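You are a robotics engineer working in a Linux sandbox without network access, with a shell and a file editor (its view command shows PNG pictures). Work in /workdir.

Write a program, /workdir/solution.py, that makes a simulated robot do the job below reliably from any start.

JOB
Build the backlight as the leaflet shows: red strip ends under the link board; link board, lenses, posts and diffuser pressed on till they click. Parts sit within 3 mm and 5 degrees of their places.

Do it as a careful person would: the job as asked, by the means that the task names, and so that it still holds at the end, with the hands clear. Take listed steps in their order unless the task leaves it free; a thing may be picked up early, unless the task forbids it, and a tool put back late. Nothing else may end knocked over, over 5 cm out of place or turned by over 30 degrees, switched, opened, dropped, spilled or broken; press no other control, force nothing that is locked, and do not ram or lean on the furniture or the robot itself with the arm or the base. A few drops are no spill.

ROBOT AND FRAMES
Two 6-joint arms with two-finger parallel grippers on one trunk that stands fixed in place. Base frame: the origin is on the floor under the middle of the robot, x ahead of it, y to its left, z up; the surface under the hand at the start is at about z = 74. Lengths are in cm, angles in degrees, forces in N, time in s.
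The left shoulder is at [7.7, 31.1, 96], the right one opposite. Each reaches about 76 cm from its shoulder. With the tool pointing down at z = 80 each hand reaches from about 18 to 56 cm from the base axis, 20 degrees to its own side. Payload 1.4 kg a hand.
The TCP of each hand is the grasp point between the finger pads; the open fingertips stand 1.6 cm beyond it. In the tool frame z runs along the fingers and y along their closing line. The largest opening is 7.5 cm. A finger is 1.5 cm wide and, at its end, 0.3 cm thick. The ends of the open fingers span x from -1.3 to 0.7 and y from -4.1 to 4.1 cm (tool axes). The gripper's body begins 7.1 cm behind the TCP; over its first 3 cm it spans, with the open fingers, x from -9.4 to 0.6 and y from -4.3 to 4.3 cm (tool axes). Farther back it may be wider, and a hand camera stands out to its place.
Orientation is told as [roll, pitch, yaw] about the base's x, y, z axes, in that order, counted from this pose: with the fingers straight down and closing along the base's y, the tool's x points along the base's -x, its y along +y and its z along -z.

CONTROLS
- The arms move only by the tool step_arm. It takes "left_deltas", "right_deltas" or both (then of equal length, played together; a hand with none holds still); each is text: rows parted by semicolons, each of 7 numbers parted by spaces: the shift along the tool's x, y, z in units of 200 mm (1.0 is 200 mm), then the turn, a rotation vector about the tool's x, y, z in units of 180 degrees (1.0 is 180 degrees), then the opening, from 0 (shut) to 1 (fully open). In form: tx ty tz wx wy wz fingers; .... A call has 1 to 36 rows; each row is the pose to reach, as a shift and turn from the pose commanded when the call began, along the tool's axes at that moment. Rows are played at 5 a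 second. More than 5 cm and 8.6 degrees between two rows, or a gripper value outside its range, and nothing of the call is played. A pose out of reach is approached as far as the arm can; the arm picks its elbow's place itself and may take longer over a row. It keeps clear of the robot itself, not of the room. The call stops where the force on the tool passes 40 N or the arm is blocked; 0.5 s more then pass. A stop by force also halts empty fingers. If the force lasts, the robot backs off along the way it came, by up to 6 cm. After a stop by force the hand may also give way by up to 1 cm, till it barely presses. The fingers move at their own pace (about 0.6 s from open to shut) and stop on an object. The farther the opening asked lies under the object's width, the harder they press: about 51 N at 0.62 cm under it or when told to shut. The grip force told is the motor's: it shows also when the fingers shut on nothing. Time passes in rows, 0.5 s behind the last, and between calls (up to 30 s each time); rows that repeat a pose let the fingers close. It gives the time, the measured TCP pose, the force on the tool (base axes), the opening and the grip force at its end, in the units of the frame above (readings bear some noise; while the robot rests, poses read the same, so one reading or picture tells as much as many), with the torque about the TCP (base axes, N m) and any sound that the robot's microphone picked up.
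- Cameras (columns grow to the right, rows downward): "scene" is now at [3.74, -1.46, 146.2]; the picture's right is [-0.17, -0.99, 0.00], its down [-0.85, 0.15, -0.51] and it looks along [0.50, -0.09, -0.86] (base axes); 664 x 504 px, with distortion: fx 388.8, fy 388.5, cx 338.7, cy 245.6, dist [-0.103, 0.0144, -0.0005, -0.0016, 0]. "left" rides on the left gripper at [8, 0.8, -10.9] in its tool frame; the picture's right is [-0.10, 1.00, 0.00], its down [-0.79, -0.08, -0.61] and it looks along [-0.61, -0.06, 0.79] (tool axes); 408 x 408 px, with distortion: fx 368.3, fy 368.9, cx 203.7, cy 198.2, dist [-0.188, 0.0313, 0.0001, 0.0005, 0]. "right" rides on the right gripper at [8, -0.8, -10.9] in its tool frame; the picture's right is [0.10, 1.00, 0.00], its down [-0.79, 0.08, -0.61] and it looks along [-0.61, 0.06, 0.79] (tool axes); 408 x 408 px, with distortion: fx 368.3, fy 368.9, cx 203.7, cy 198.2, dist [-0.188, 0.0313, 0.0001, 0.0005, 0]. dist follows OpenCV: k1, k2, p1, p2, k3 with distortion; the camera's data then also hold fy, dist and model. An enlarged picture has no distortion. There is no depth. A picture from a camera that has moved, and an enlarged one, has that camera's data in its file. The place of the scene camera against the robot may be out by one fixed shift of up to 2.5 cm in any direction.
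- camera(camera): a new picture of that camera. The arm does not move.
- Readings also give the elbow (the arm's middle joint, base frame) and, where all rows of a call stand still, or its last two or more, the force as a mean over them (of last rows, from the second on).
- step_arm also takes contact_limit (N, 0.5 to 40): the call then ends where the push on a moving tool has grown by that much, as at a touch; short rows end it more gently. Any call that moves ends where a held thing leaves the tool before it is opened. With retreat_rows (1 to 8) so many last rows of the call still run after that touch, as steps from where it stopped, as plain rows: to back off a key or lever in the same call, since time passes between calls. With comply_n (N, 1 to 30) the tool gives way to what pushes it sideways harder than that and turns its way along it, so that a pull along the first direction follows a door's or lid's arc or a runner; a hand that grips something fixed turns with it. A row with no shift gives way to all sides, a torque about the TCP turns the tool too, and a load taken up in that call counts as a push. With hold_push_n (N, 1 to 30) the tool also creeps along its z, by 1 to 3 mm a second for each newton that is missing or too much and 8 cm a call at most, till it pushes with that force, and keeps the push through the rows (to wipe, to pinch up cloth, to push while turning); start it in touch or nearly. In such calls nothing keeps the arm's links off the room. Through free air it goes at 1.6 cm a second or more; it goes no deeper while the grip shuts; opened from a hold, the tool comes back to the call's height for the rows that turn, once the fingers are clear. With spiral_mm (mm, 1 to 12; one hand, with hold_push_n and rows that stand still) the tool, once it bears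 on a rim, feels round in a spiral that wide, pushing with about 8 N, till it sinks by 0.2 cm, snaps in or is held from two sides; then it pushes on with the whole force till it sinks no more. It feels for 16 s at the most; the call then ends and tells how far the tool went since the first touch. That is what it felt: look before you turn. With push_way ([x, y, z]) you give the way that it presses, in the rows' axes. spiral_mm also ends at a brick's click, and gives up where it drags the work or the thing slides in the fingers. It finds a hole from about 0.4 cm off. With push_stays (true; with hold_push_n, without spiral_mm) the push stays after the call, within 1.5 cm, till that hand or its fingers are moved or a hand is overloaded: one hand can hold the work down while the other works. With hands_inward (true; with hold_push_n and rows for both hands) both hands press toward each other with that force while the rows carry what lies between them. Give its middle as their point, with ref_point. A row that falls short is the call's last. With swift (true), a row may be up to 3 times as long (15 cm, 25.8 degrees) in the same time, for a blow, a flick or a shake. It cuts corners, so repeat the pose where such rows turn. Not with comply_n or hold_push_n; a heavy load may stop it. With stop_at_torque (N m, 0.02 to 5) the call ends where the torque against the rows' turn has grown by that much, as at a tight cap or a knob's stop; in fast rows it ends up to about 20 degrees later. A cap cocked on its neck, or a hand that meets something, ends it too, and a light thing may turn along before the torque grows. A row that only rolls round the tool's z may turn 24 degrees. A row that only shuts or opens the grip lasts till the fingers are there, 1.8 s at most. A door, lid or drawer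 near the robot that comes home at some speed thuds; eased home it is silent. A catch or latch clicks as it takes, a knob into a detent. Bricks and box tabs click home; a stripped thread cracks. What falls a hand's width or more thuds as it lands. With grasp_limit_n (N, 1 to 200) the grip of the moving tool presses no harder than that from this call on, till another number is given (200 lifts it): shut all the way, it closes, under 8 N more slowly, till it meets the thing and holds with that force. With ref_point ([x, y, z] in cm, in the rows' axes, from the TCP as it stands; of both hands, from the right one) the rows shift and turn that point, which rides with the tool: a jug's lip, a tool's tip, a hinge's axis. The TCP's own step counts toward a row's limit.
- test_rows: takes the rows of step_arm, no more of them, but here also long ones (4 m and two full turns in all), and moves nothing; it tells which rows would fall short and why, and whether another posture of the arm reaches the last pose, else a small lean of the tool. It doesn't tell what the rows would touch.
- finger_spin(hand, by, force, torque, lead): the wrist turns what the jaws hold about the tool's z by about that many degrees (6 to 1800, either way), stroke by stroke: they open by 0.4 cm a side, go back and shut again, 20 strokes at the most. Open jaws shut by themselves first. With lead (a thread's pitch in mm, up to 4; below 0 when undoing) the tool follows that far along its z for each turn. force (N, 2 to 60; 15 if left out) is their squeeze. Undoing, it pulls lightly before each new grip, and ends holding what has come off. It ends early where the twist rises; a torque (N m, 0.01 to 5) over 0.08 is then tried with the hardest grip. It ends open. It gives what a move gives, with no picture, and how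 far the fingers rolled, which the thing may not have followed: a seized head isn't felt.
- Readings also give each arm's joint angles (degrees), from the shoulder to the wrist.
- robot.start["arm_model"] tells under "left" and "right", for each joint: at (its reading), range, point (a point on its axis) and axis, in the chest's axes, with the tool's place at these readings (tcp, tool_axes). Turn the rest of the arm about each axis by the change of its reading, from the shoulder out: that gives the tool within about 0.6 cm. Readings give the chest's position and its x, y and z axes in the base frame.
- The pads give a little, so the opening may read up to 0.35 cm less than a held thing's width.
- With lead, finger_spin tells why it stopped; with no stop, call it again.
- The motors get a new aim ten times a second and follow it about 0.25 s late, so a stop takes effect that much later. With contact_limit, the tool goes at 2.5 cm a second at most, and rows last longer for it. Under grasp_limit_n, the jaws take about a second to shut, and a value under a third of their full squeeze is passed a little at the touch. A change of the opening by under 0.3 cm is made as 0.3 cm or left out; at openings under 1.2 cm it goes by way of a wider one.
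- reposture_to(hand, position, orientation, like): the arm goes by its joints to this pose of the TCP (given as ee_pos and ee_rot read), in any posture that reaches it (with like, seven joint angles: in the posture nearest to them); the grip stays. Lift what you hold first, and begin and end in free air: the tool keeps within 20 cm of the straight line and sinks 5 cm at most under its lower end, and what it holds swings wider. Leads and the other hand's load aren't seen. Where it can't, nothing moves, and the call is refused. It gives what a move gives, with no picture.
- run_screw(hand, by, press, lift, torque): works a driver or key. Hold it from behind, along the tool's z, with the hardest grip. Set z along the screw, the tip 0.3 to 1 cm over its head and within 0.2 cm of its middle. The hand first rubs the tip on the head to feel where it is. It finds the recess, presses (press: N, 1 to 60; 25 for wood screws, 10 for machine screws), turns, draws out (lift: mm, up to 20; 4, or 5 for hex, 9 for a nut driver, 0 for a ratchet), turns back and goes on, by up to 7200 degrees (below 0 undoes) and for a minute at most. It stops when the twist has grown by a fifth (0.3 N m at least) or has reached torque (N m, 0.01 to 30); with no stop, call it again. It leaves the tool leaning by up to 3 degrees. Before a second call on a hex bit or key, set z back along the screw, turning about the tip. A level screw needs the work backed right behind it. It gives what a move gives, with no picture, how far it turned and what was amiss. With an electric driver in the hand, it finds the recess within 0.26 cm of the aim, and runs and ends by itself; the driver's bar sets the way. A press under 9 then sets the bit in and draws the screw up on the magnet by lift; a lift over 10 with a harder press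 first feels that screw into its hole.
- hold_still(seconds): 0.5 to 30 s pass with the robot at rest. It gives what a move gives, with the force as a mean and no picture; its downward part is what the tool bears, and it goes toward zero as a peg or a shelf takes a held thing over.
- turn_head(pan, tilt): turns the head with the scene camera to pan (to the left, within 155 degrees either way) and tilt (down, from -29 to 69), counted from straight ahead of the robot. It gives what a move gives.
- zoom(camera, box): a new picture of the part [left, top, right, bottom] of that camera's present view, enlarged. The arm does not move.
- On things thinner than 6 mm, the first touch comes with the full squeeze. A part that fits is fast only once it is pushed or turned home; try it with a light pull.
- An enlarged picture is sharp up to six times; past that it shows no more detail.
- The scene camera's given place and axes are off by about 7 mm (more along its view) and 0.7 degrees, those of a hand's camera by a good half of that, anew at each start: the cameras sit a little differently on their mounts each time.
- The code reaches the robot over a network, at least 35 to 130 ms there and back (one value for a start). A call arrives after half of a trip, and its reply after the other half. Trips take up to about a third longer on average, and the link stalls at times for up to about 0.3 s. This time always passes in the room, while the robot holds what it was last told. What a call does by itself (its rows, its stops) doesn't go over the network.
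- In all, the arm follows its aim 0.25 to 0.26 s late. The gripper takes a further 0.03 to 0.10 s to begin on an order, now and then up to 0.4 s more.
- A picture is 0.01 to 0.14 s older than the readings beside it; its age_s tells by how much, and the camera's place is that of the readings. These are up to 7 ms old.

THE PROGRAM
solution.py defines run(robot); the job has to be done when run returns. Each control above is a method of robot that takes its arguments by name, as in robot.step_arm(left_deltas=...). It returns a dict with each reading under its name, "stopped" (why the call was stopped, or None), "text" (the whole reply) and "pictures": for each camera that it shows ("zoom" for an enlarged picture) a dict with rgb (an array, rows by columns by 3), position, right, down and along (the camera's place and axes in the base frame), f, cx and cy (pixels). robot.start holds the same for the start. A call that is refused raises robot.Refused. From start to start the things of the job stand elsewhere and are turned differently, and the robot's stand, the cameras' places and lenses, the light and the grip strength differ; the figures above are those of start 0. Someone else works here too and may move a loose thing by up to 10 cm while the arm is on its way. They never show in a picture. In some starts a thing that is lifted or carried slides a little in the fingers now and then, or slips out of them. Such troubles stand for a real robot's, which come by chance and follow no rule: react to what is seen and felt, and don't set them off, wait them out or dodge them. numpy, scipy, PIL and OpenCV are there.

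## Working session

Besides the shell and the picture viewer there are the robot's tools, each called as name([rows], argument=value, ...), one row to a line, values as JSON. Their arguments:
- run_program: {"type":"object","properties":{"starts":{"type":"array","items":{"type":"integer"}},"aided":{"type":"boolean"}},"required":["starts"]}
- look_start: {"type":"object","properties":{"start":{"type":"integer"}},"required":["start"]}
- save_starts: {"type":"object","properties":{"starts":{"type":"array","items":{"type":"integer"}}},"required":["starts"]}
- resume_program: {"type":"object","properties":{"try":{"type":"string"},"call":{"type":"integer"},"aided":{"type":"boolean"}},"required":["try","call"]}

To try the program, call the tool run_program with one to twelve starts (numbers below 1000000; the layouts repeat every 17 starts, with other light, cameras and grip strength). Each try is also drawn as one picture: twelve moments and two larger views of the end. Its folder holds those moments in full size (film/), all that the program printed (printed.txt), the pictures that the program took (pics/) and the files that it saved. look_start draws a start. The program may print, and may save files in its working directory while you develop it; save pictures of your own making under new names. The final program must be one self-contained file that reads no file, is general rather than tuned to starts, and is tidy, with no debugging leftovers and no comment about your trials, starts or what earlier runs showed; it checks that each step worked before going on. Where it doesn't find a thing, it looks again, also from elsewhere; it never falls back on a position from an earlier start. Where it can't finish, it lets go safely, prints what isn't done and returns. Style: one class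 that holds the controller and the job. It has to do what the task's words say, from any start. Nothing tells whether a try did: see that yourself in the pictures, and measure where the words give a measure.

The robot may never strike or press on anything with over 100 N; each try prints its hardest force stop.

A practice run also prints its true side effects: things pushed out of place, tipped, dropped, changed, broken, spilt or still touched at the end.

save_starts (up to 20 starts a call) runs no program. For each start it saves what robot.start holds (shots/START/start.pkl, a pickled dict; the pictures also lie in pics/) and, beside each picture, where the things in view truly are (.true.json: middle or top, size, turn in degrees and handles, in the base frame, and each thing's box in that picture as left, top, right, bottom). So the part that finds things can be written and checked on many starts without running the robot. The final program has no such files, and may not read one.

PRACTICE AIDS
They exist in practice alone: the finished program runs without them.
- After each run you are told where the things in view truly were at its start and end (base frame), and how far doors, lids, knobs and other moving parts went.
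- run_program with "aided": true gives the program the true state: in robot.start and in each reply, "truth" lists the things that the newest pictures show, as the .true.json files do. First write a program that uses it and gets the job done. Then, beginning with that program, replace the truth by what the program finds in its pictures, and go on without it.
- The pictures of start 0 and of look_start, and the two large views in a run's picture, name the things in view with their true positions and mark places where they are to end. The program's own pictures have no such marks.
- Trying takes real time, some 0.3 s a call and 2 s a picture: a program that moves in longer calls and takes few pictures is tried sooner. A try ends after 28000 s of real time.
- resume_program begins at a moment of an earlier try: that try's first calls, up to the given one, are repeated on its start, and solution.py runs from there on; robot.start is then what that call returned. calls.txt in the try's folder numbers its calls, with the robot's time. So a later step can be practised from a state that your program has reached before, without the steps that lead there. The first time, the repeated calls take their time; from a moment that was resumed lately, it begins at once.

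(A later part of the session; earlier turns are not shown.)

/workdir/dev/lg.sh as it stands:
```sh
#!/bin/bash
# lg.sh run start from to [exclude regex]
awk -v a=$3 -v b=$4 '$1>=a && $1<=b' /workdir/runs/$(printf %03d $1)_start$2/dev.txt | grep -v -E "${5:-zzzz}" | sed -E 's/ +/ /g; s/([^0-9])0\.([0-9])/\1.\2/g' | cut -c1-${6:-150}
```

run_program(starts=[35,36,38,39,40,41,42,43,44,45,46,47], aided=true)

```text
start 35: the program ran to its end; ended at 832 s after 637 calls; force stops 0; side effects: none; picture: runs/026_start35/film.png
truly, at the start (base frame, cm): backlight pan middle [45.2, -3.9, 75.6], turned -17.0 degrees; light strip middle [26.1, 5.5, 75.0], turned -85.0 degrees; light strip middle [21.7, 22.2, 74.4], turned -91.0 degrees; link board middle [38.6, 20.2, 74.8], turned -178.0 degrees; frosted lens middle [39.7, 45.3, 74.5], turned -127.0 degrees; frosted lens middle [58.2, 42.4, 74.5], turned -2.0 degrees; frosted lens middle [45.2, 11.1, 74.5], turned -94.0 degrees; frosted lens middle [37.1, 11.7, 74.5], turned 3.0 degrees; frosted lens middle [58.8, 12.5, 74.5], turned 85.0 degrees; frosted lens middle [66.2, 26.7, 74.5], turned 110.0 degrees; frosted lens middle [32.3, 12.0, 74.5], turned -155.0 degrees; support post middle [61.5, 26.3, 74.6], turned 52.0 degrees; support post middle [37.5, 27.3, 74.6], turned -104.0 degrees; support post middle [60.3, 18.3, 74.6], turned 42.0 degrees; framed diffuser middle [50.0, -42.8, 75.0], turned 93.0 degrees; strip rest middle [30.0, 26.0, 74.6], turned -90.0 degrees
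truly, at the end (base frame, cm): backlight pan middle [44.9, -3.8, 75.6], turned -17.0 degrees; light strip middle [46.2, 0.2, 75.4], turned -17.0 degrees; link board middle [34.6, -0.6, 76.3], turned -17.0 degrees; frosted lens middle [40.4, 2.0, 75.8], turned 162.0 degrees; frosted lens middle [45.4, 0.5, 75.8], turned 4.0 degrees; support post middle [53.1, -6.4, 75.8], turned -22.0 degrees; framed diffuser middle [44.9, -3.8, 77.4], turned 163.0 degrees; strip rest middle [30.0, 26.0, 74.6], turned -90.0 degrees; parts board middle [47.5, 26.0, 74.3], turned -90.0 degrees
filled 15 t 831.6

start 36: the program ran to its end; ended at 855 s after 614 calls; force stops 0; side effects: none; picture: runs/026_start36/film.png
truly, at the start (base frame, cm): backlight pan middle [42.7, -14.2, 75.6], turned -95.0 degrees; light strip middle [25.1, -6.6, 74.4], turned 103.0 degrees; light strip middle [29.1, 30.5, 75.6], turned -81.0 degrees; link board middle [70.6, 16.6, 74.5], turned 96.0 degrees; frosted lens middle [54.6, 12.8, 75.1], turned -127.0 degrees; frosted lens middle [21.1, 15.7, 74.5], turned -80.0 degrees; frosted lens middle [53.6, 3.3, 74.5], turned 176.0 degrees; frosted lens middle [60.4, 17.8, 74.5], turned 51.0 degrees; frosted lens middle [37.5, 15.8, 74.5], turned 113.0 degrees; frosted lens middle [49.9, 3.7, 74.5], turned -6.0 degrees; frosted lens middle [67.1, 24.4, 74.5], turned -153.0 degrees; frosted lens middle [65.5, 36.7, 74.5], turned 152.0 degrees; support post middle [31.9, 6.1, 74.6], turned -52.0 degrees; support post middle [35.7, 40.9, 74.6], turned 113.0 degrees; support post middle [52.6, 39.4, 74.6], turned -73.0 degrees; framed diffuser middle [45.6, -53.3, 75.0], turned 152.0 degrees
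truly, at the end (base frame, cm): backlight pan middle [42.4, -14.2, 75.6], turned -94.0 degrees; light strip middle [46.6, -14.4, 75.4], turned -94.0 degrees; light strip middle [38.2, -13.9, 75.4], turned -94.0 degrees; link board middle [43.2, -3.4, 76.3], turned 86.0 degrees; frosted lens middle [38.7, -7.9, 75.8], turned -169.0 degrees; frosted lens middle [46.3, -18.8, 75.8], turned -65.0 degrees; frosted lens middle [46.0, -24.0, 75.8], turned 148.0 degrees; frosted lens middle [38.3, -13.1, 75.8], turned 13.0 degrees; frosted lens middle [46.7, -13.6, 75.8], turned 83.0 degrees; frosted lens middle [47.0, -8.4, 75.8], turned -6.0 degrees; support post middle [42.8, -9.2, 75.8], turned 19.0 degrees; support post middle [41.8, -22.8, 75.8], turned 112.0 degrees; support post middle [42.3, -16.0, 75.8], turned 19.0 degrees; framed diffuser middle [42.4, -14.2, 77.4], turned -94.0 degrees; strip rest middle [30.0, 21.0, 74.6], turned -90.0 degrees; parts board middle [47.5, 21.0, 74.3], turned -90.0 degrees
filled 15 t 855.0

start 38: the program ran to its end; ended at 882 s after 649 calls; force stops 0; side effects: none; picture: runs/026_start38/film.png
truly, at the start (base frame, cm): backlight pan middle [41.1, -9.6, 75.6], turned 92.0 degrees; light strip middle [34.6, 35.7, 75.6], turned -87.0 degrees; light strip middle [42.4, 25.2, 74.4], turned 95.0 degrees; link board middle [60.2, 2.5, 74.5], turned 88.0 degrees; frosted lens middle [55.7, 41.3, 74.5], turned 27.0 degrees; frosted lens middle [47.3, 45.3, 74.5], turned -82.0 degrees; frosted lens middle [54.6, 7.8, 74.5], turned 43.0 degrees; frosted lens middle [39.9, 8.7, 74.5], turned -152.0 degrees; frosted lens middle [64.6, 9.1, 74.5], turned -121.0 degrees; frosted lens middle [47.0,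 17.5, 75.1], turned 179.0 degrees; frosted lens middle [30.5, 12.5, 74.5], turned 120.0 degrees; frosted lens middle [45.6, 9.8, 74.5], turned 164.0 degrees; support post middle [54.6, 31.1, 75.2], turned 6.0 degrees; support post middle [29.5, 7.5, 74.6], turned 137.0 degrees; support post middle [69.4, 33.3, 74.6], turned -94.0 degrees; framed diffuser middle [50.6, -38.0, 75.0], turned -8.0 degrees
truly, at the end (base frame, cm): backlight pan middle [40.9, -9.5, 75.6], turned 92.0 degrees; light strip middle [36.7, -9.6, 75.4], turned 93.0 degrees; light strip middle [45.2, -9.4, 75.4], turned 92.0 degrees; link board middle [41.4, -20.3, 76.3], turned 92.0 degrees; frosted lens middle [36.5, -5.2, 75.8], turned -157.0 degrees; frosted lens middle [37.0, -15.6, 75.8], turned -179.0 degrees; frosted lens middle [44.8, 0.2, 75.8], turned -147.0 degrees; frosted lens middle [45.0, -5.0, 75.8], turned 145.0 degrees; frosted lens middle [36.8, -10.4, 75.8], turned 105.0 degrees; frosted lens middle [36.3, 0.0, 75.8], turned 132.0 degrees; support post middle [40.9, -7.7, 75.8], turned 46.0 degrees; support post middle [41.1, -14.5, 75.8], turned -51.0 degrees; support post middle [40.6, -0.9, 75.8], turned 55.0 degrees; framed diffuser middle [40.9, -9.5, 77.4], turned 92.0 degrees; strip rest middle [33.9, 28.1, 74.6], turned -90.0 degrees; parts board middle [52.5, 26.0, 74.3], turned -90.0 degrees
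filled 15 t 881.6

start 39: the program ran to its end; ended at 806 s after 580 calls; force stops 0; side effects: none; picture: runs/026_start39/film.png
truly, at the start (base frame, cm): backlight pan middle [38.2, -7.8, 75.6], turned -91.0 degrees; light strip middle [19.6, 19.0, 75.6], turned -89.0 degrees; light strip middle [25.0, 19.1, 75.6], turned -89.0 degrees; link board middle [51.0, 17.7, 75.0], turned 80.0 degrees; frosted lens middle [53.0, 23.6, 74.5], turned -76.0 degrees; frosted lens middle [25.5, 1.6, 74.5], turned -151.0 degrees; frosted lens middle [54.7, -5.1, 74.5], turned -29.0 degrees; frosted lens middle [24.3, -9.3, 74.5], turned 10.0 degrees; frosted lens middle [49.8, 1.3, 74.5], turned 169.0 degrees; frosted lens middle [32.0, 25.7, 74.5], turned -161.0 degrees; frosted lens middle [32.0, 12.8, 74.5], turned 8.0 degrees; support post middle [30.0, 34.8, 74.6], turned 22.0 degrees; support post middle [36.1, 6.5, 74.6], turned -88.0 degrees; support post middle [46.3, 39.3, 74.6], turned 77.0 degrees; framed diffuser middle [37.6, -40.7, 75.0], turned -177.0 degrees; parts board middle [42.5, 21.0, 74.3], turned -90.0 degrees
truly, at the end (base frame, cm): backlight pan middle [38.4, -8.3, 75.6], turned -91.0 degrees; light strip middle [34.2, -8.2, 75.4], turned -92.0 degrees; light strip middle [42.6, -8.3, 75.4], turned -91.0 degrees; link board middle [38.6, 2.5, 76.3], turned 89.0 degrees; frosted lens middle [34.2, -7.4, 75.8], turned -119.0 degrees; frosted lens middle [42.4, -17.9, 75.8], turned 164.0 degrees; frosted lens middle [42.5, -12.7, 75.8], turned -6.0 degrees; frosted lens middle [34.1, -12.6, 75.8], turned 61.0 degrees; support post middle [38.3, -10.1, 75.8], turned 7.0 degrees; support post middle [38.2, -16.9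, 75.8], turned 86.0 degrees; framed diffuser middle [38.4, -8.3, 77.4], turned -91.0 degrees; strip rest middle [22.3, 19.1, 74.6], turned -89.0 degrees; parts board middle [42.5, 21.0, 74.3], turned -90.0 degrees
filled 15 t 805.9

start 40: the program ran to its end; ended at 823 s after 623 calls; force stops 0; side effects: none; picture: runs/026_start40/film.png
truly, at the start (base frame, cm): backlight pan middle [30.5, -11.7, 75.6], turned 83.0 degrees; light strip middle [21.4, 28.3, 75.6], turned -79.0 degrees; light strip middle [27.4, 17.9, 75.6], turned -93.0 degrees; link board middle [47.1, -5.9, 74.5], turned -21.0 degrees; frosted lens middle [46.3, 6.4, 74.5], turned 166.0 degrees; frosted lens middle [34.0, 34.5, 74.5], turned -87.0 degrees; frosted lens middle [44.2, 37.4, 74.5], turned 128.0 degrees; frosted lens middle [55.5, 35.5, 74.5], turned -146.0 degrees; frosted lens middle [49.8, 31.9, 75.1], turned 12.0 degrees; frosted lens middle [37.7, 40.9, 74.5], turned -165.0 degrees; frosted lens middle [33.5, 27.8, 74.5], turned 80.0 degrees; support post middle [32.9, 12.8, 74.6], turned 82.0 degrees; support post middle [43.7, 26.8, 75.2], turned -156.0 degrees; support post middle [40.0, 30.9, 75.2], turned -106.0 degrees; framed diffuser middle [48.8, -46.9, 75.0], turned 61.0 degrees; strip rest middle [24.7, 18.1, 74.6], turned -93.0 degrees
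truly, at the end (base frame, cm): backlight pan middle [30.4, -11.6, 75.6], turned 83.0 degrees; light strip middle [34.5, -12.0, 75.4], turned 83.0 degrees; light strip middle [26.2, -11.1, 75.4], turned 83.0 degrees; link board middle [29.1, -22.3, 76.3], turned -96.0 degrees; frosted lens middle [33.8, -17.9, 75.8], turned 136.0 degrees; frosted lens middle [34.4, -12.8, 75.8], turned -62.0 degrees; support post middle [29.8, -16.5, 75.8], turned 89.0 degrees; support post middle [31.4, -3.0, 75.8], turned 122.0 degrees; framed diffuser middle [30.4, -11.6, 77.4], turned 83.0 degrees; strip rest middle [24.7, 18.1, 74.6], turned -93.0 degrees; parts board middle [42.4, 21.0, 74.3], turned -90.0 degrees
filled 15 t 822.8

start 41: the program ran to its end; ended at 894 s after 607 calls; force stops 0; side effects: none; picture: runs/026_start41/film.png
truly, at the start (base frame, cm): backlight pan middle [46.8, -10.6, 75.6], turned -80.0 degrees; light strip middle [25.3, 31.0, 74.9], turned 99.0 degrees; light strip middle [32.0, 24.3, 75.6], turned -97.0 degrees; link board middle [45.7, 26.9, 75.1], turned 23.0 degrees; frosted lens middle [58.4, 7.1, 74.5], turned 75.0 degrees; frosted lens middle [46.2, 17.9, 75.1], turned 36.0 degrees; frosted lens middle [55.8, 44.2, 74.5], turned 122.0 degrees; frosted lens middle [28.8, -9.2, 74.5], turned 160.0 degrees; frosted lens middle [46.3, 36.5, 74.5], turned 113.0 degrees; frosted lens middle [40.4, 38.3, 74.5], turned -176.0 degrees; frosted lens middle [71.1, 19.4, 74.5], turned -155.0 degrees; frosted lens middle [32.8, 5.2, 74.5], turned 167.0 degrees; support post middle [38.0, 18.9, 75.2], turned -94.0 degrees; support post middle [25.9, 0.1, 74.6], turned 11.0 degrees; support post middle [62.2,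 32.7, 74.6], turned -83.0 degrees; framed diffuser middle [47.4, -45.3, 75.0], turned 85.0 degrees
truly, at the end (base frame, cm): backlight pan middle [46.6, -10.4, 75.6], turned -80.0 degrees; light strip middle [42.5, -11.2, 75.4], turned -80.0 degrees; light strip middle [50.8, -9.7, 75.4], turned -80.0 degrees; link board middle [44.8, 0.2, 76.3], turned 100.0 degrees; frosted lens middle [41.4, -5.3, 75.8], turned 130.0 degrees; support post middle [45.8, -5.5, 75.8], turned 27.0 degrees; support post middle [48.1, -18.9, 75.8], turned 45.0 degrees; framed diffuser middle [46.6, -10.4, 77.4], turned 100.0 degrees; strip rest middle [29.3, 24.7, 74.6], turned -98.0 degrees; parts board middle [45.4, 20.5, 74.3], turned -94.0 degrees
filled 15 t 893.9

start 42: the program ran to its end; ended at 1128 s after 723 calls; force stops 0; side effects: none; picture: runs/026_start42/film.png
truly, at the start (base frame, cm): backlight pan middle [46.5, -20.1, 75.6], turned 5.0 degrees; light strip middle [29.3, 15.8, 75.4], turned -91.0 degrees; light strip middle [23.8, 16.3, 74.9], turned -94.0 degrees; link board middle [51.0, 6.8, 75.1], turned 18.0 degrees; frosted lens middle [41.3, 19.7, 74.9], turned 10.0 degrees; frosted lens middle [49.0, 18.2, 75.1], turned 86.0 degrees; frosted lens middle [23.2, -16.4, 74.5], turned -60.0 degrees; frosted lens middle [49.4, 29.9, 74.5], turned -95.0 degrees; frosted lens middle [55.2, 18.1, 75.1], turned -116.0 degrees; frosted lens middle [35.4, 29.6, 74.5], turned -122.0 degrees; frosted lens middle [37.7, 12.8, 74.5], turned -11.0 degrees; frosted lens middle [42.1, 34.5, 74.5], turned 80.0 degrees; support post middle [57.4, 6.3, 74.7], turned 45.0 degrees; support post middle [62.9, 15.0, 74.6], turned 33.0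 degrees; support post middle [68.1, 24.4, 74.6], turned -31.0 degrees; framed diffuser middle [53.1, -54.3, 75.0], turned -110.0 degrees
truly, at the end (base frame, cm): backlight pan middle [46.5, -20.0, 75.6], turned 5.0 degrees; light strip middle [46.1, -15.8, 75.4], turned 5.0 degrees; link board middle [35.7, -21.0, 76.3], turned 5.0 degrees; frosted lens middle [50.5, -15.4, 75.8], turned 17.0 degrees; frosted lens middle [40.1, -16.3, 75.8], turned -70.0 degrees; frosted lens middle [45.3, -15.9, 75.8], turned -35.0 degrees; support post middle [48.3, -19.8, 75.8], turned -7.0 degrees; framed diffuser middle [46.5, -20.0, 77.4], turned 5.0 degrees; strip rest middle [30.1, 11.0, 74.6], turned -91.0 degrees
filled 15 t 1127.6

start 43: the program ran to its end; ended at 990 s after 714 calls; force stops 0; side effects: none; picture: runs/026_start43/film.png
truly, at the start (base frame, cm): backlight pan middle [44.7, -23.7, 75.6], turned -91.0 degrees; light strip middle [37.1, 6.6, 75.3], turned 96.0 degrees; light strip middle [46.1, 29.8, 74.4], turned 175.0 degrees; link board middle [29.4, -19.7, 74.5], turned -11.0 degrees; frosted lens middle [48.1, 0.6, 75.1], turned 178.0 degrees; frosted lens middle [32.3, -9.8, 74.5], turned -53.0 degrees; frosted lens middle [44.4, 20.4, 75.1], turned -79.0 degrees; frosted lens middle [54.1, -7.2, 74.5], turned -29.0 degrees; frosted lens middle [53.7, 23.6, 74.9], turned -74.0 degrees; frosted lens middle [65.2, 7.2, 74.5], turned -83.0 degrees; frosted lens middle [64.6, -13.5, 74.5], turned 158.0 degrees; frosted lens middle [27.0, 13.6, 74.5], turned 16.0 degrees; support post middle [72.5, 17.2, 74.6], turned 39.0 degrees; support post middle [44.4, -2.2, 74.8], turned -105.0 degrees; support post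 middle [59.3, -16.2, 74.6], turned 152.0 degrees; framed diffuser middle [53.1, -54.0, 75.0], turned -86.0 degrees
truly, at the end (base frame, cm): backlight pan middle [44.5, -23.8, 75.6], turned -92.0 degrees; light strip middle [48.7, -23.9, 75.4], turned -92.0 degrees; light strip middle [40.3, -23.7, 75.4], turned -92.0 degrees; link board middle [44.8, -13.0, 76.3], turned -92.0 degrees; frosted lens middle [40.2, -28.1, 75.8], turned -125.0 degrees; frosted lens middle [40.0, -33.3, 75.8], turned -179.0 degrees; support post middle [44.2, -32.4, 75.8], turned -105.0 degrees; support post middle [44.6, -18.8, 75.8], turned 1.0 degrees; framed diffuser middle [44.5, -23.8, 77.4], turned 88.0 degrees; strip rest middle [35.0, 11.0, 74.6], turned -90.0 degrees
filled 15 t 990.2

start 44: the program ran to its end; ended at 927 s after 640 calls; force stops 0; side effects: none; picture: runs/026_start44/film.png
truly, at the start (base frame, cm): backlight pan middle [41.2, -19.4, 75.6], turned 1.0 degrees; light strip middle [35.0, 21.3, 75.6], turned -88.0 degrees; light strip middle [40.6, 21.4, 75.6], turned -81.0 degrees; link board middle [61.2, 14.3, 75.0], turned -118.0 degrees; frosted lens middle [46.1, 23.9, 75.1], turned 12.0 degrees; frosted lens middle [63.0, 0.6, 74.5], turned 4.0 degrees; frosted lens middle [58.2, 32.5, 75.1], turned 161.0 degrees; frosted lens middle [76.3, 15.0, 74.5], turned -72.0 degrees; frosted lens middle [48.1, 9.2, 75.1], turned 64.0 degrees; frosted lens middle [41.7, 3.0, 74.5], turned 165.0 degrees; frosted lens middle [47.3, 39.8, 74.5], turned -1.0 degrees; frosted lens middle [29.4, 36.8, 74.5], turned 44.0 degrees; support post middle [28.3, 18.9, 74.6], turned -70.0 degrees; support post middle [48.4, -4.8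, 74.6], turned -1.0 degrees; support post middle [72.6, 27.0, 74.6], turned -130.0 degrees; framed diffuser middle [50.5, -52.9, 75.0], turned -22.0 degrees
truly, at the end (base frame, cm): backlight pan middle [41.1, -19.4, 75.6], turned 1.0 degrees; support post middle [49.7, -19.2, 75.8], turned -81.0 degrees; framed diffuser middle [41.1, -19.4, 77.4], turned 1.0 degrees; strip rest middle [37.7, 21.4, 74.6], turned -88.0 degrees; parts board middle [52.5, 21.0, 74.3], turned -90.0 degrees
filled 15 t 926.7

start 45: the program ran to its end; ended at 865 s after 613 calls; force stops 0; side effects: none; picture: runs/026_start45/film.png
truly, at the start (base frame, cm): backlight pan middle [40.4, -13.5, 75.6], turned -86.0 degrees; light strip middle [21.3, 9.4, 75.4], turned 78.0 degrees; light strip middle [28.2, 21.4, 75.6], turned -89.0 degrees; link board middle [21.9, -21.3, 74.5], turned 48.0 degrees; frosted lens middle [52.8, 5.8, 74.5], turned 149.0 degrees; frosted lens middle [34.9, 4.1, 74.5], turned 86.0 degrees; frosted lens middle [33.5, 15.7, 74.5], turned 70.0 degrees; frosted lens middle [49.8, 17.3, 75.1], turned -35.0 degrees; frosted lens middle [42.4, 40.2, 74.5], turned 48.0 degrees; frosted lens middle [53.2, -4.5, 74.5], turned 39.0 degrees; frosted lens middle [41.2, 25.0, 75.1], turned -135.0 degrees; frosted lens middle [32.3, 41.1, 74.5], turned -100.0 degrees; support post middle [61.7, 37.8, 74.6], turned 10.0 degrees; support post middle [36.5, 20.2, 75.2], turned 138.0 degrees; support post middle [54.3, 13.7, 74.6], turned -142.0 degrees; framed diffuser middle [43.9, -44.9, 75.0], turned -90.0 degrees
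truly, at the end (base frame, cm): backlight pan middle [40.3, -13.6, 75.6], turned -86.0 degrees; light strip middle [36.1, -14.0, 75.4], turned -86.0 degrees; light strip middle [44.5, -13.3, 75.4], turned -86.0 degrees; link board middle [39.5, -2.8, 76.3], turned 94.0 degrees; frosted lens middle [45.1, -22.9, 75.8], turned 133.0 degrees; frosted lens middle [44.8, -17.7, 75.8], turned 75.0 degrees; frosted lens middle [35.7, -8.0, 75.8], turned -13.0 degrees; support post middle [39.9, -8.6, 75.8], turned 32.0 degrees; support post middle [40.4, -15.4, 75.8], turned 106.0 degrees; support post middle [40.9, -22.2, 75.8], turned -40.0 degrees; framed diffuser middle [40.3, -13.6, 77.4], turned 94.0 degrees; strip rest middle [25.5, 21.4, 74.6], turned -89.0 degrees; parts board middle [42.6, 21.1, 74.3], turned -90.0 degrees
filled 15 t 865.2

start 46: the program ran to its end; ended at 883 s after 639 calls; force stops 0; side effects: none; picture: runs/026_start46/film.png
truly, at the start (base frame, cm): backlight pan middle [45.2, -0.9, 75.6], turned -96.0 degrees; light strip middle [31.6, 30.1, 75.6], turned -80.0 degrees; light strip middle [41.9, 33.5, 74.8], turned -115.0 degrees; link board middle [61.4, 16.3, 74.9], turned 43.0 degrees; frosted lens middle [37.5, 16.3, 74.5], turned -52.0 degrees; frosted lens middle [67.4, 30.3, 74.5], turned -34.0 degrees; frosted lens middle [42.7, 49.0, 74.5], turned 154.0 degrees; frosted lens middle [29.9, 7.6, 74.5], turned -68.0 degrees; frosted lens middle [74.1, 23.6, 74.5], turned 110.0 degrees; frosted lens middle [74.4, 38.8, 74.5], turned -151.0 degrees; frosted lens middle [58.6, 8.8, 74.5], turned -26.0 degrees; frosted lens middle [57.0, 53.6, 74.5], turned -9.0 degrees; support post middle [56.5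, 24.4, 75.2], turned -82.0 degrees; support post middle [53.1, 27.2, 75.2], turned 12.0 degrees; framed diffuser middle [46.0, -37.8, 75.0], turned 170.0 degrees; strip rest middle [34.2, 30.6, 74.6], turned -80.0 degrees
truly, at the end (base frame, cm): backlight pan middle [45.1, -0.9, 75.6], turned -95.0 degrees; light strip middle [40.9, -0.5, 75.4], turned -95.0 degrees; frosted lens middle [41.0, 0.3, 75.8], turned -89.0 degrees; frosted lens middle [40.5, -4.9, 75.8], turned 67.0 degrees; frosted lens middle [40.1, -10.1, 75.8], turned 97.0 degrees; support post middle [44.3, -9.4, 75.8], turned -38.0 degrees; framed diffuser middle [45.1, -0.9, 77.4], turned -95.0 degrees; strip rest middle [34.1, 30.6, 74.6], turned -81.0 degrees; parts board middle [51.5, 31.0, 74.3], turned -89.0 degrees
filled 15 t 883.3

start 47: the program ran to its end; ended at 957 s after 689 calls; force stops 0; side effects: none; picture: runs/026_start47/film.png
truly, at the start (base frame, cm): backlight pan middle [44.7, -22.2, 75.6], turned 94.0 degrees; light strip middle [31.2, 4.9, 75.6], turned -89.0 degrees; light strip middle [36.6, 5.0, 75.6], turned -89.0 degrees; link board middle [46.3, 5.2, 75.1], turned -25.0 degrees; frosted lens middle [52.0, 9.1, 75.1], turned 66.0 degrees; frosted lens middle [62.5, 19.1, 74.5], turned -171.0 degrees; frosted lens middle [53.1, -4.9, 74.5], turned -93.0 degrees; frosted lens middle [31.1, -12.3, 74.5], turned -144.0 degrees; frosted lens middle [67.6, 20.7, 74.5], turned 26.0 degrees; frosted lens middle [42.2, 16.7, 74.5], turned 60.0 degrees; frosted lens middle [56.8, 22.3, 75.1], turned 49.0 degrees; frosted lens middle [61.0, -12.4, 74.5], turned 179.0 degrees; support post middle [64.6, -6.2, 74.6], turned 160.0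 degrees; support post middle [67.9, 0.5, 74.6], turned -89.0 degrees; support post middle [41.7, 23.5, 74.6], turned -23.0 degrees; framed diffuser middle [48.8, -57.2, 75.0], turned 1.0 degrees
truly, at the end (base frame, cm): backlight pan middle [44.6, -22.1, 75.6], turned 95.0 degrees; light strip middle [40.4, -22.5, 75.4], turned 95.0 degrees; frosted lens middle [39.7, -12.9, 75.8], turned -6.0 degrees; support post middle [43.9, -13.5, 75.8], turned 9.0 degrees; framed diffuser middle [44.6, -22.1, 77.4], turned 95.0 degrees
filled 15 t 957.1
```

```bash
cd /workdir/dev; export PYTHONPATH=$PYTHONPATH:.; cat story.py | head -40; python3 story.py 26:35,36,38,39,40,41,42,43,44,45,46,47 | cut -c1-900
```

```text
import sys,re,glob
for a in sys.argv[1:]:
    r,ss=a.split(':')
    for s in ss.split(','):
        o=[]
        for l in open(glob.glob('/workdir/runs/%03d_start%s/dev.txt'%(int(r),s))[0]):
            w=l.split()
            if len(w)<3 or not w[0].isdigit(): o.append('!'+l.strip()[:80]);continue
            n,t,k=w[:3]
            if k=='====': o.append('\n %s%s@%s/%ss'%(w[5][0].upper(),w[4],n,t))
            elif k=='pick': o.append('%s'%w[4][0].upper())
            elif k=='put': o.append('v')
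            elif k=='NOTE': o.append('<%s:%s>'%(n,' '.join(w[3:]).replace('the ','')[:38]))
            elif k=='DRAG': o.append('DRAG%s'%n)
            elif k=='SURVEY': o.append('sv'+('M' if w[4]=='True' else '')+''.join(w[5:]).replace('{}','').replace("'",''))
            elif k=='HEARD': o.append('*' if w[3]=='snap' else '(%s %s)'%(n,' '.join(w[3:])))
            elif k=='push': o.append('p'+w[3])
            elif k in('PRESS','TIME'): o.append(k)
        x=' '.join(o);x=re.sub(r'p(\d+) (?=p\d|\* p\d)','',x);x=re.sub(r'\n (\S+) (\S) \* (p\d+) (?=\n)',r' \1\2\3',x)
        print('==',s,x)
== 35 svM sv 
 S0@29/55s L 
 S1@52/85s L sv 
 B2@89/122s R v R p8.00 p14.00 * p20.00 
 L3@135/197s L <140:lens does not lie as it did> sv L p8.00 * p14.00 
 L4@179/252s L * p8.00 
 L5@214/287s L p8.00 * p14.00 
 L6@243/322s L p8.00 * p14.00 
 L7@276/363s L <286:something keeps fingers from lens> L * p8.00 
 L8@316/410s L p8.00 * p14.00 
 L9@345/445s L * p8.00 
 L10@371/477s L * p8.00 
 P11@398/508s L v R p8.00 p14.00 * p20.00 
 P12@451/584s L v R p8.00 p14.00 * p20.00 
 P13@503/658s L <517:post has turned in fingers> v R p8.00 p14.00 p20.00 * p26.00 sv 
 D14@573/752s R PRESS p8.00 p14.00 p20.00 * p26.00 <637:backlight is built>
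== 36 svM{strip:1} sv 
 S0@28/64s R 
 S1@56/106s L sv 
 B2@103/160s DRAG103 sv L p8.00 p14.00 p20.00 p26.00 <145:left arm stopped: stopped in row 4 (le> p32.00 <146:left arm stopped: stopped in row 12 (l> p38.00 <147:board did not click> v R p8.00 * p14.00 
 L3@190/286s R p8.00 * p14.00 
 L4@217/319s R p8.00 * p14.00 
 L5@245/352s R * p8.00 
 L6@276/389s R p8.00 * p14.00 
 L7@301/421s L p8.00 * p14.00 
 L8@328/458s L * p8.00 
 L9@351/487s L p8.00 * p14.00 
 L10@380/524s L * p8.00 
 P11@404/556s L v R p8.00 p14.00 * p20.00 
 P12@452/628s L v R p8.00 p14.00 * p20.00 
 P13@502/705s L v R p8.00 p14.00 p20.00 * p26.00 sv 
 D14@558/782s R PRESS p8.00 p14.00 p20.00 * p26.00 <614:backlight is built>
== 38 svM sv 
 S0@28/52s L 
 S1@61/93s L sv 
 B2@97/132s L p8.00 p14.00 <124:left arm stopped: stopped in row 8 (le> p20.00 <125:left arm stopped: stopped in row 13 (l> p26.00 <126:left arm stopped: stopped in row 12 (l> p32.00 <127:left arm stopped: stopped in row 13 (l> p36 <128:board did not click> v R p8.00 * p14.00 
 L3@168/238s R * p8.00 
 L4@194/269s L p8.00 * p14.00 
 L5@223/308s L p8.00 * p14.00 
 L6@251/344s L * p8.00 
 L7@277/373s L * p8.00 
 L8@315/418s L * p8.00 
 L9@340/446s L * p8.00 
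 L10@363/474s L * p8.00 
 P11@388/502s R v R p8.00 p14.00 p20.00 * p26.00 
 P12@436/578s L v R p8.00 * p14.00 
 P13@484/646s L v L v L <532:post does not lie as it did> L v L p8.00 p14.00 p20.00 * p26.00 sv 
 D14@593/807s R PRESS p8.00 p14.00 * p20.00 <649:backlight is built>
== 39 svM{strip:1} sv 
 S0@29/56s L 
 S1@58/93s L sv 
 B2@95/130s L p8.00 * p14.00 
 L3@118/163s R * p8.00 
 L4@142/197s R * p8.00 
 L5@167/226s R * p8.00 
 L6@196/258s R * p8.00 
 L7@226/292s L * p8.00 
 L8@250/323s L p8.00 * p14.00 
 L9@276/356s L * p8.00 
 L10@303/389s R p8.00 * p14.00 
 P11@328/428s L v L p8.00 p14.00 * p20.00 
 P12@382/503s L v L v L p8.00 * p14.00 
 P13@449/616s L v R v R p8.00 * p14.00 sv 
 D14@528/736s R PRESS p8.00 p14.00 p20.00 * p26.00 <580:backlight is built>
== 40 svM sv 
 S0@29/56s L 
 S1@56/95s L v R sv 
 B2@114/167s R <118:board does not lie as it did> sv R p8.00 p14.00 * p20.00 
 L3@153/225s R * p8.00 
 L4@178/258s L * p8.00 
 L5@202/292s L p8.00 * p14.00 
 L6@228/325s L * p8.00 
 L7@251/355s L * p8.00 
 L8@280/391s L * p8.00 
 L9@305/423s L p8.00 * p14.00 
 L10@333/457s L * p8.00 
 P11@359/490s R v R p8.00 * p14.00 
 P12@405/557s L v R p8.00 p14.00 * p20.00 
 P13@454/629s L v R p8.00 * p14.00 sv 
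 D14@514/704s R <566:diffuser came down beside its place> v R PRESS p8.00 p14.00 * p20.00 <623:backlight is built>
== 41 svM sv 
 S0@29/54s R 
 S1@58/94s L v R sv 
 B2@111/166s L p8.00 p14.00 p20.00 * p26.00 
 L3@136/204s R p8.00 * p14.00 
 L4@168/247s R * p8.00 
 L5@197/282s R * p8.00 
 L6@226/315s R * p8.00 
 L7@251/360s L * p8.00 
 L8@275/394s L * p8.00 
 L9@298/424s L * p8.00 
 L10@323/457s L * p8.00 
 P11@346/486s L v R p8.00 p14.00 * p20.00 
 P12@401/566s R v R v R p8.00 * p14.00 
 P13@472/686s L v L v R p8.00 p14.00 * p20.00 sv 
 D14@552/821s R PRESS p8.00 p14.00 * p20.00 <607:backlight is built>
== 42 svM sv 
 S0@29/53s L v R 
 S1@77/123s L v R sv 
 B2@131/195s L <135:board does not lie as it did> R p8.00 p14.00 * p20.00 
 L3@163/250s R p8.00 * p14.00 
 L4@189/281s R p8.00 * p14.00 
 L5@216/316s R p8.00 * p14.00 
 L6@244/356s R <274:lens came down beside its place> <297:lens came down beside its place> * p8.00 
 L7@317/467s L v R * p8.00 
 L8@362/562s L v R * p8.00 
 L9@407/654s L v R p8.00 * p14.00 
 L10@455/746s L v R * p8.00 
 P11@509/830s L v R p8.00 * p14.00 
 P12@558/903s L <575:post has turned in fingers> v R p8.00 * p14.00 
 P13@612/982s R <625:post has turned in fingers> v R p8.00 p14.00 * p20.00 sv 
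 D14@670/1055s R PRESS p8.00 p14.00 p20.00 * p26.00 <723:backlight is built>
== 43 svM sv 
 S0@28/53s R 
 S1@57/93s L v R sv 
 B2@115/169s R p8.00 p14.00 * p20.00 
 L3@141/208s R * p8.00 
 L4@169/238s R * p8.00 
 L5@197/268s R p8.00 * p14.00 
 L6@222/300s R * p8.00 
 L7@251/332s L * p8.00 
 L8@279/373s R p8.00 * p14.00 
 L9@306/413s R * p8.00 
 L10@331/447s L v R p8.00 * p14.00 
 P11@377/515s L v R p8.00 p14.00 p20.00 * p26.00 
 P12@427/592s R v R v R <479:right arm stopped: stopped in row 11 (> sv R p8.00 p14.00 p20.00 p26.00 p32.00 <520:right arm stopped: stopped in row 5 (r> p33.66 <521:post did not click> v R p8.00 * p14.00 
 P13@557/765s DRAG557 sv L v R v R <644:post came down beside its place> p8.00 p14.00 * p20.00 sv 
 D14@668/924s R PRESS p8.00 p14.00 * p20.00 <714:backlight is built>
== 44 svM sv 
 S0@29/55s L 
 S1@52/89s L v R sv 
 B2@109/161s L p8.00 p14.00 * p20.00 
 L3@137/203s R p8.00 * p14.00 
 L4@164/242s L * p8.00 
 L5@190/279s R p8.00 * p14.00 
 L6@217/319s L * p8.00 
 L7@243/365s L * p8.00 
 L8@270/402s L v R p8.00 * p14.00 
 L9@315/481s R * p8.00 
 L10@341/513s DRAG341 sv L v R * p8.00 
 P11@406/610s R v R p8.00 p14.00 * p20.00 
 P12@455/675s L v R p8.00 p14.00 p20.00 * p26.00 
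 P13@506/750s DRAG506 sv L <536:post has turned in fingers> v R p8.00 * p14.00 sv 
 D14@585/857s R PRESS p8.00 p14.00 * p20.00 <640:backlight is built>
== 45 svM sv 
 S0@29/52s R 
 S1@52/86s R <56:strip does not lie as it did> sv R <69:strip does not lie as it did> sv L v R sv 
 B2@129/206s R p8.00 p14.00 p20.00 * p26.00 
 L3@160/248s R * p8.00 
 L4@184/275s R p8.00 * p14.00 
 L5@212/308s R p8.00 * p14.00 
 L6@239/342s R p8.00 * p14.00 
 L7@265/374s L * p8.00 
 L8@291/408s L * p8.00 
 L9@318/440s L * p8.00 
 L10@345/473s L * p8.00 
 P11@372/515s L v R p8.00 p14.00 p20.00 * p26.00 
 P12@427/591s L v R p8.00 p14.00 p20.00 * p26.00 
 P13@475/663s L v R v R p8.00 p14.00 * p20.00 sv 
 D14@554/790s R PRESS p8.00 p14.00 * p20.00 <613:backlight is built>
== 46 svM sv 
 S0@29/55s L 
 S1@56/89s L sv 
 B2@89/122s L <102:left arm stopped: stopped in row 14 (l> p8.00 * p14.00 
 L3@117/166s L * p8.00 
 L4@146/198s L p8.00 * p14.00 
 L5@175/235s R p8.00 * p14.00 
 L6@205/276s L * p8.00 
 L7@233/311s L * p8.00 
 L8@263/348s L p8.00 * p14.00 
 L9@287/379s L * p8.00 
 L10@318/417s L <351:lens can't be lined up> <355:lens has turned in fingers> <359:lens has turned in fingers> v R * p8.00 
 P11@394/515s L v L p8.00 p14.00 * p20.00 
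 P12@450/598s L v R p8.00 p14.00 p20.00 * p26.00 
 P13@510/680s L v R v R p8.00 p14.00 p20.00 * p26.00 sv 
 D14@586/808s R PRESS p8.00 p14.00 p20.00 * p26.00 <639:backlight is built>
== 47 svM sv 
 S0@29/55s R 
 S1@58/96s R sv 
 B2@101/144s R p8.00 p14.00 * p20.00 
 L3@129/186s R * p8.00 
 L4@156/215s R p8.00 * p14.00 
 L5@184/250s R p8.00 * p14.00 
 L6@208/282s L sv * p8.00 
 L7@239/323s R * p8.00 
 L8@265/362s R <297:lens came down beside its place> p8.00 * p14.00 
 L9@316/418s L sv * p8.00 
 L10@359/474s L * p8.00 
 P11@384/506s L v R p8.00 p14.00 p20.00 * p26.00 
 P12@436/579s R v R v R v R p8.00 p14.00 * p20.00 
 P13@526/712s DRAG526 sv DRAG542 sv L v L v R p8.00 p14.00 * p20.00 sv 
 D14@633/884s R PRESS p8.00 p14.00 p20.00 * p26.00 <689:backlight is built>
```

```bash
cd /workdir/dev; for s in 36 38 43 46; do echo == $s; grep -h "arm stopped" ../runs/026_start$s/dev.txt | cut -c1-220; done; echo; bash lg.sh 26 36 128 150 'obs|hold|seat \(' 170; echo; bash lg.sh 26 38 105 130 'obs|hold \(|seat \(' 170
```

```text
== 36
145 223 NOTE the left arm stopped: stopped in row 4 (left hand): the arm was blocked; the commanded pose is now the measured one
146 226 NOTE the left arm stopped: stopped in row 12 (left hand): the arm was blocked; the commanded pose is now the measured one
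== 38
124 171 NOTE the left arm stopped: stopped in row 8 (left hand): the arm was blocked; the commanded pose is now the measured one
125 174 NOTE the left arm stopped: stopped in row 13 (left hand): the arm was blocked; the commanded pose is now the measured one
126 177 NOTE the left arm stopped: stopped in row 12 (left hand): the arm was blocked; the commanded pose is now the measured one
127 180 NOTE the left arm stopped: stopped in row 13 (left hand): the arm was blocked; the commanded pose is now the measured one
== 43
479 669 NOTE the right arm stopped: stopped in row 11 (right hand): the held thing left the tool; the commanded pose is now the measured one
520 716 NOTE the right arm stopped: stopped in row 5 (right hand): the arm was blocked (hand on something outside); the commanded pose is now the measured one
== 46
102 146 NOTE the left arm stopped: stopped in row 14 (left hand): the arm was blocked; the commanded pose is now the measured one

128 200 width 1.52 [.05 .09 .03 -.27 .07 .08]
130 202 true err [.46 .00 -.17] tilt 0/1
132 205 true err [.06 -.17 -.02] tilt 0/0
134 208 true err [.03 -.06 .10] tilt 1/1
136 209 true err [.00 -.15 -.00] tilt 1/1
136 209 miss .56 [.06 .00 .00 .31 -.10 -.07]
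137 211 down [.05 -.14 .43 -.51 -.06 .14]
138 211 true err [-.01 -.08 -.02] tilt 1/1
138 211 seen down [.06 -.15 .46 -.59 -.09 .03]
139 213 down [-.01 .03 .17 .07 -.00 .06]
140 213 true err [.03 -.01 .01] tilt 0/0
140 213 seen down [-.02 .00 .17 .01 -.11 .04]
141 216 push 8.00 (-2.20 .90 8.60) 0
142 218 push 14.00 (-2.40 .90 17.70) 0
143 220 push 20.00 (-3.00 2.10 24.60) 0
144 222 push 26.00 (-3.90 2.30 30.00) 0
145 223 NOTE the left arm stopped: stopped in row 4 (left hand): the arm was blocked; the commanded pose is now the measured one
145 223 push 32.00 (-1.90 .00 5.20) 0
146 226 NOTE the left arm stopped: stopped in row 12 (left hand): the arm was blocked; the commanded pose is now the measured one
146 226 push 38.00 (-.20 -.70 2.70) 0
147 227 NOTE the board did not click

105 146 at grasp [-.09 .03 .08 .26 .30 .07]
105 146 target err [.13 -.18 .07] tilt 1/0
106 148 width 1.70 [-.02 -.09 -.08 .21 .25 -.24]
108 150 true err [.13 -.06 .00] tilt 1/0
108 150 holding 4.91 None
110 153 true err [.09 .12 .24] tilt 0/1
112 155 true err [.05 .17 .02] tilt 1/2
114 157 true err [-.07 .12 .04] tilt 0/1
114 157 miss .09 [.23 -.17 .00 -.07 -.18 -.00]
117 160 true err [-.14 .04 .09] tilt 0/1
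117 160 miss .47 [.05 -.05 .00 .05 -.09 .12]
118 162 down [-.08 .07 .38 -.05 .18 -.17]
119 162 true err [-.10 .08 .02] tilt 0/1
119 162 seen down [-.04 .07 .39 .08 -.03 -.18]
120 164 down [-.03 .08 .30 .07 .02 -.00]
121 164 true err [-.05 .08 .05] tilt 0/1
121 164 seen down [-.04 .07 .30 -.02 -.02 -.05]
122 166 push 8.00 (-1.90 1.60 10.20) 0
123 169 push 14.00 (-3.20 2.90 16.40) 0
124 171 NOTE the left arm stopped: stopped in row 8 (left hand): the arm was blocked; the commanded pose is now the measured one
124 171 push 20.00 (.10 1.10 4.90) 0
125 174 NOTE the left arm stopped: stopped in row 13 (left hand): the arm was blocked; the commanded pose is now the measured one
125 174 push 26.00 (-.80 2.90 4.50) 0
126 177 NOTE the left arm stopped: stopped in row 12 (left hand): the arm was blocked; the commanded pose is now the measured one
126 177 push 32.00 (-.30 3.00 2.00) 0
127 180 NOTE the left arm stopped: stopped in row 13 (left hand): the arm was blocked; the commanded pose is now the measured one
127 180 push 36 (-1.90 3.70 2.40) 0
128 182 NOTE the board did not click
130 185 holding 113.79 (6.10 7.79 0 [36.00 12.00 74.00])
```

```bash
cd /workdir/dev; bash lg.sh 26 46 89 112 'obs|seat \(' 150; sed -n '101,104p' ../runs/026_start46/calls.txt | cut -c1-300; echo; bash lg.sh 26 46 318 362 'obs|seat \(|hold \(' 120
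```

```text
89 122 inspect ((s .98 219 2) (s .98 224 2))
89 122 ==== SEAT 2 board
89 122 pick board left [61.56 15.78 74.40] 2.73 4.86 1.60 [-.00 .29 1.88] 20.24 False
98 138 at grasp [.11 .07 .19 -.24 -.21 .16]
98 138 target err [.22 -.06 -.01] tilt 4/4
99 140 width 1.51 [-.08 .13 -.17 -.05 -.32 -.16]
101 142 hold ((1.03 102 1) (1.03 102 0)) [-.06 -.01 -.15 -.96 -1.07 .29]
101 142 true err [2.64 -.58 2.09] tilt 6/10
101 142 holding 1.99 None
102 146 NOTE the left arm stopped: stopped in row 14 (left hand): the arm was blocked; the commanded pose is now the measured one
103 147 holding 10.99 (3.02 8.08 0 [34.00 56.00 74.00])
106 150 hold ((.96 134 1) (.97 133 0)) [-.01 -.01 .03 .01 -.25 .01]
106 150 true err [-.01 .04 .03] tilt 1/1
108 152 hold ((1.01 126 0) (1.00 127 0)) [-.00 .01 -.01 .14 .06 -.01]
108 152 true err [.09 -.00 .05] tilt 1/1
110 154 hold ((.99 126 0) (1.00 126 0)) [.00 .00 -.00 -.01 -.04 -.04]
110 154 true err [.06 .01 .03] tilt 1/1
110 154 miss .49 [-.04 .02 .00 -.14 -.03 -.02]
111 156 down [-.06 -.04 .17 .21 .03 -.04]
112 156 hold ((.96 125 0) (.96 125 0)) [-.01 .00 .02 .03 -.04 -.04]
112 156 true err [.08 -.00 .00] tilt 0/0
112 156 seen down [-.06 -.00 .18 .14 .00 -.09]
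101 141.6 s zoom
102 145.7 s step_arm
103 147.2 s step_arm
104 148.5 s reposture_to

318 417 ==== SEAT 10 lens
318 417 pick lens left [74.72 38.24 74.02] 6.14 13.60 1.80 [-.72 -.19 1.73] 49.03 False
326 427 at grasp [.13 .03 .05 -.11 -.13 .02]
327 427 target err [.10 .23 -.04] tilt 1/0
328 429 width 1.68 [-.12 -.02 .08 -1.74 .09 -1.69]
330 430 true err [.13 .30 -.03] tilt 1/0
330 430 holding 7.48 None
332 435 true err [.22 -.14 -.09] tilt 0/1
334 437 true err [.72 -.94 .96] tilt 5/1
336 440 true err [.71 -.91 .94] tilt 2/5
336 440 miss .97 [.20 .54 .00 .25 .49 .00]
338 441 true err [.73 -.79 .93] tilt 2/6
338 441 miss 1.09 [.16 .45 .00 .84 -.09 .00]
340 442 true err [.86 -.88 1.06] tilt 2/6
340 442 miss 1.09 [.08 .39 .00 .82 -.08 .00]
342 443 true err [.86 -.86 1.04] tilt 2/6
342 443 miss 1.09 [.07 .39 .00 .76 -.08 .00]
344 445 true err [.78 -.86 1.04] tilt 2/6
344 445 miss 1.09 [.05 .38 .00 .84 .02 .00]
346 446 true err [.78 -.86 1.03] tilt 2/6
346 446 miss 1.06 [.05 .37 .00 .86 .04 .00]
348 447 true err [.77 -.86 1.03] tilt 2/6
348 447 miss 1.05 [.07 .38 .00 .85 .05 .00]
350 448 true err [.76 -.85 .99] tilt 2/6
350 448 miss 1.03 [.06 .37 .00 1.00 .18 .00]
351 450 NOTE the lens can't be lined up
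353 453 holding inf (7.63 8.32 0 [30.00 -2.00 74.00])
355 457 true err [.27 -1.02 -.53] tilt 40/27
355 457 NOTE the lens has turned in the fingers
357 460 holding inf (8.43 9.14 0 [44.00 -22.00 74.00])
359 464 true err [-.07 -.54 -.07] tilt 34/9
359 464 NOTE the lens has turned in the fingers
361 467 holding inf (10.77 11.46 0 [30.00 -2.00 74.00])
```

```bash
cd /workdir/dev; bash lg.sh 26 43 455 523 'obs|seat \(|guess|blot' 130
```

```text
455 637 target err [.05 -.11 .08] tilt 90/90
456 638 width 1.18 [-.04 .04 -.01 -.26 -.10 -.20]
458 640 hold ((1.00 74 0) (1.00 74 0)) [-.01 .01 -.07 .06 -.05 -.10]
458 640 true err [.04 -.10 .10] tilt 90/90
458 640 holding inf (11.61 12.29 0 [36.00 -54.00 74.00])
460 645 hold ((.96 74 0) (.96 74 0)) [.00 -.01 .00 .01 .08 .03]
460 645 true err [.08 -.07 .09] tilt 24/24
464 652 put [.05 -.11 .10 -.40 -.45 -.24]
467 655 pick post right [36.24 -54.12 74.01] .28 .69 1.30 [.02 .01 1.77] .26 False
474 663 at grasp [.11 -.06 -.02 -.01 -.05 -.04]
475 663 target err [.16 -.20 .07] tilt 0/0
476 664 width 1.20 [-.12 .06 .03 -.03 -.06 -.01]
478 666 hold ((.99 70 1) (.99 70 0)) [-.06 .01 -.00 .07 -.01 .18]
478 666 true err [.05 -.14 .10] tilt 0/0
478 666 holding .41 None
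479 669 NOTE the right arm stopped: stopped in row 11 (right hand): the held thing left the tool; the commanded pose is now the me
489 677 SURVEY moved False {}
489 677 pick post right [44.59 -25.66 74.44] .65 1.53 1.30 [-.12 .05 1.87] 13.52 False
496 688 at grasp [.08 .03 .05 .10 -.16 .13]
497 688 target err [.01 -.04 -.05] tilt 0/0
498 690 width 1.20 [-.05 .08 -.07 -.19 -.15 -.66]
500 692 hold ((.98 67 1) (.99 67 0)) [-.05 .01 -.15 .11 -.23 -.13]
500 692 true err [-.02 -.14 .06] tilt 0/0
500 692 holding .87 None
502 695 hold ((.94 67 0) (.94 68 0)) [.01 -.00 .00 .05 -.21 -.10]
502 695 true err [-.06 -.10 -.03] tilt 1/1
504 697 hold ((.95 67 0) (.95 67 0)) [-.01 -.00 -.00 -.09 .18 .01]
504 697 true err [-.02 -.02 .09] tilt 1/1
506 699 hold ((.96 67 0) (.59 81 5)) [-.01 .00 .01 -.07 .25 -.11]
506 699 true err [.05 -.13 -.03] tilt 0/1
506 699 miss .43 [-.05 -.08 .00 .08 -.30 -.00]
508 700 hold ((.97 67 0) (.96 67 0)) [-.00 .00 .01 -.00 -.03 -.13]
508 700 true err [.04 -.04 .05] tilt 0/0
508 700 miss .20 [.24 .07 .00 .44 -.40 -.00]
510 702 hold ((.99 67 0) (.98 67 0)) [-.01 .00 .01 -.03 -.03 -.08]
510 702 true err [.05 .03 .05] tilt 1/1
510 702 miss .19 [-.07 -.00 .00 .23 .27 -.00]
511 704 down [.17 .02 .40 -.18 -.43 .79]
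512 704 hold ((.96 67 0) (.97 67 0)) [-.01 .00 .01 .07 -.00 -.10]
512 704 true err [.03 .03 -.01] tilt 1/1
512 704 seen down [.20 .02 .41 -.25 -.54 .88]
513 705 down [-.02 -.01 .21 -.37 -.02 .89]
514 705 hold ((.98 67 0) (.97 67 0)) [-.00 -.00 .00 -.02 .03 -.09]
514 705 true err [.05 -.00 .01] tilt 0/0
514 705 seen down [.00 -.00 .21 -.36 -.05 .98]
515 708 push 8.00 (-.10 .10 8.10) 0
516 710 push 14.00 (.00 .30 16.70) 0
517 712 push 20.00 (.10 .20 23.40) 0
518 713 push 26.00 (-.10 -.10 28.80) 0
519 715 push 32.00 (-.90 1.20 36.10) 0
520 716 NOTE the right arm stopped: stopped in row 5 (right hand): the arm was blocked (hand on something outside); the commanded 
520 716 push 33.66 (.40 -.20 7.60) 0
521 718 NOTE the post did not click
523 721 holding 100.92 (2.16 3.64 0 [32.00 -58.00 74.00])
```

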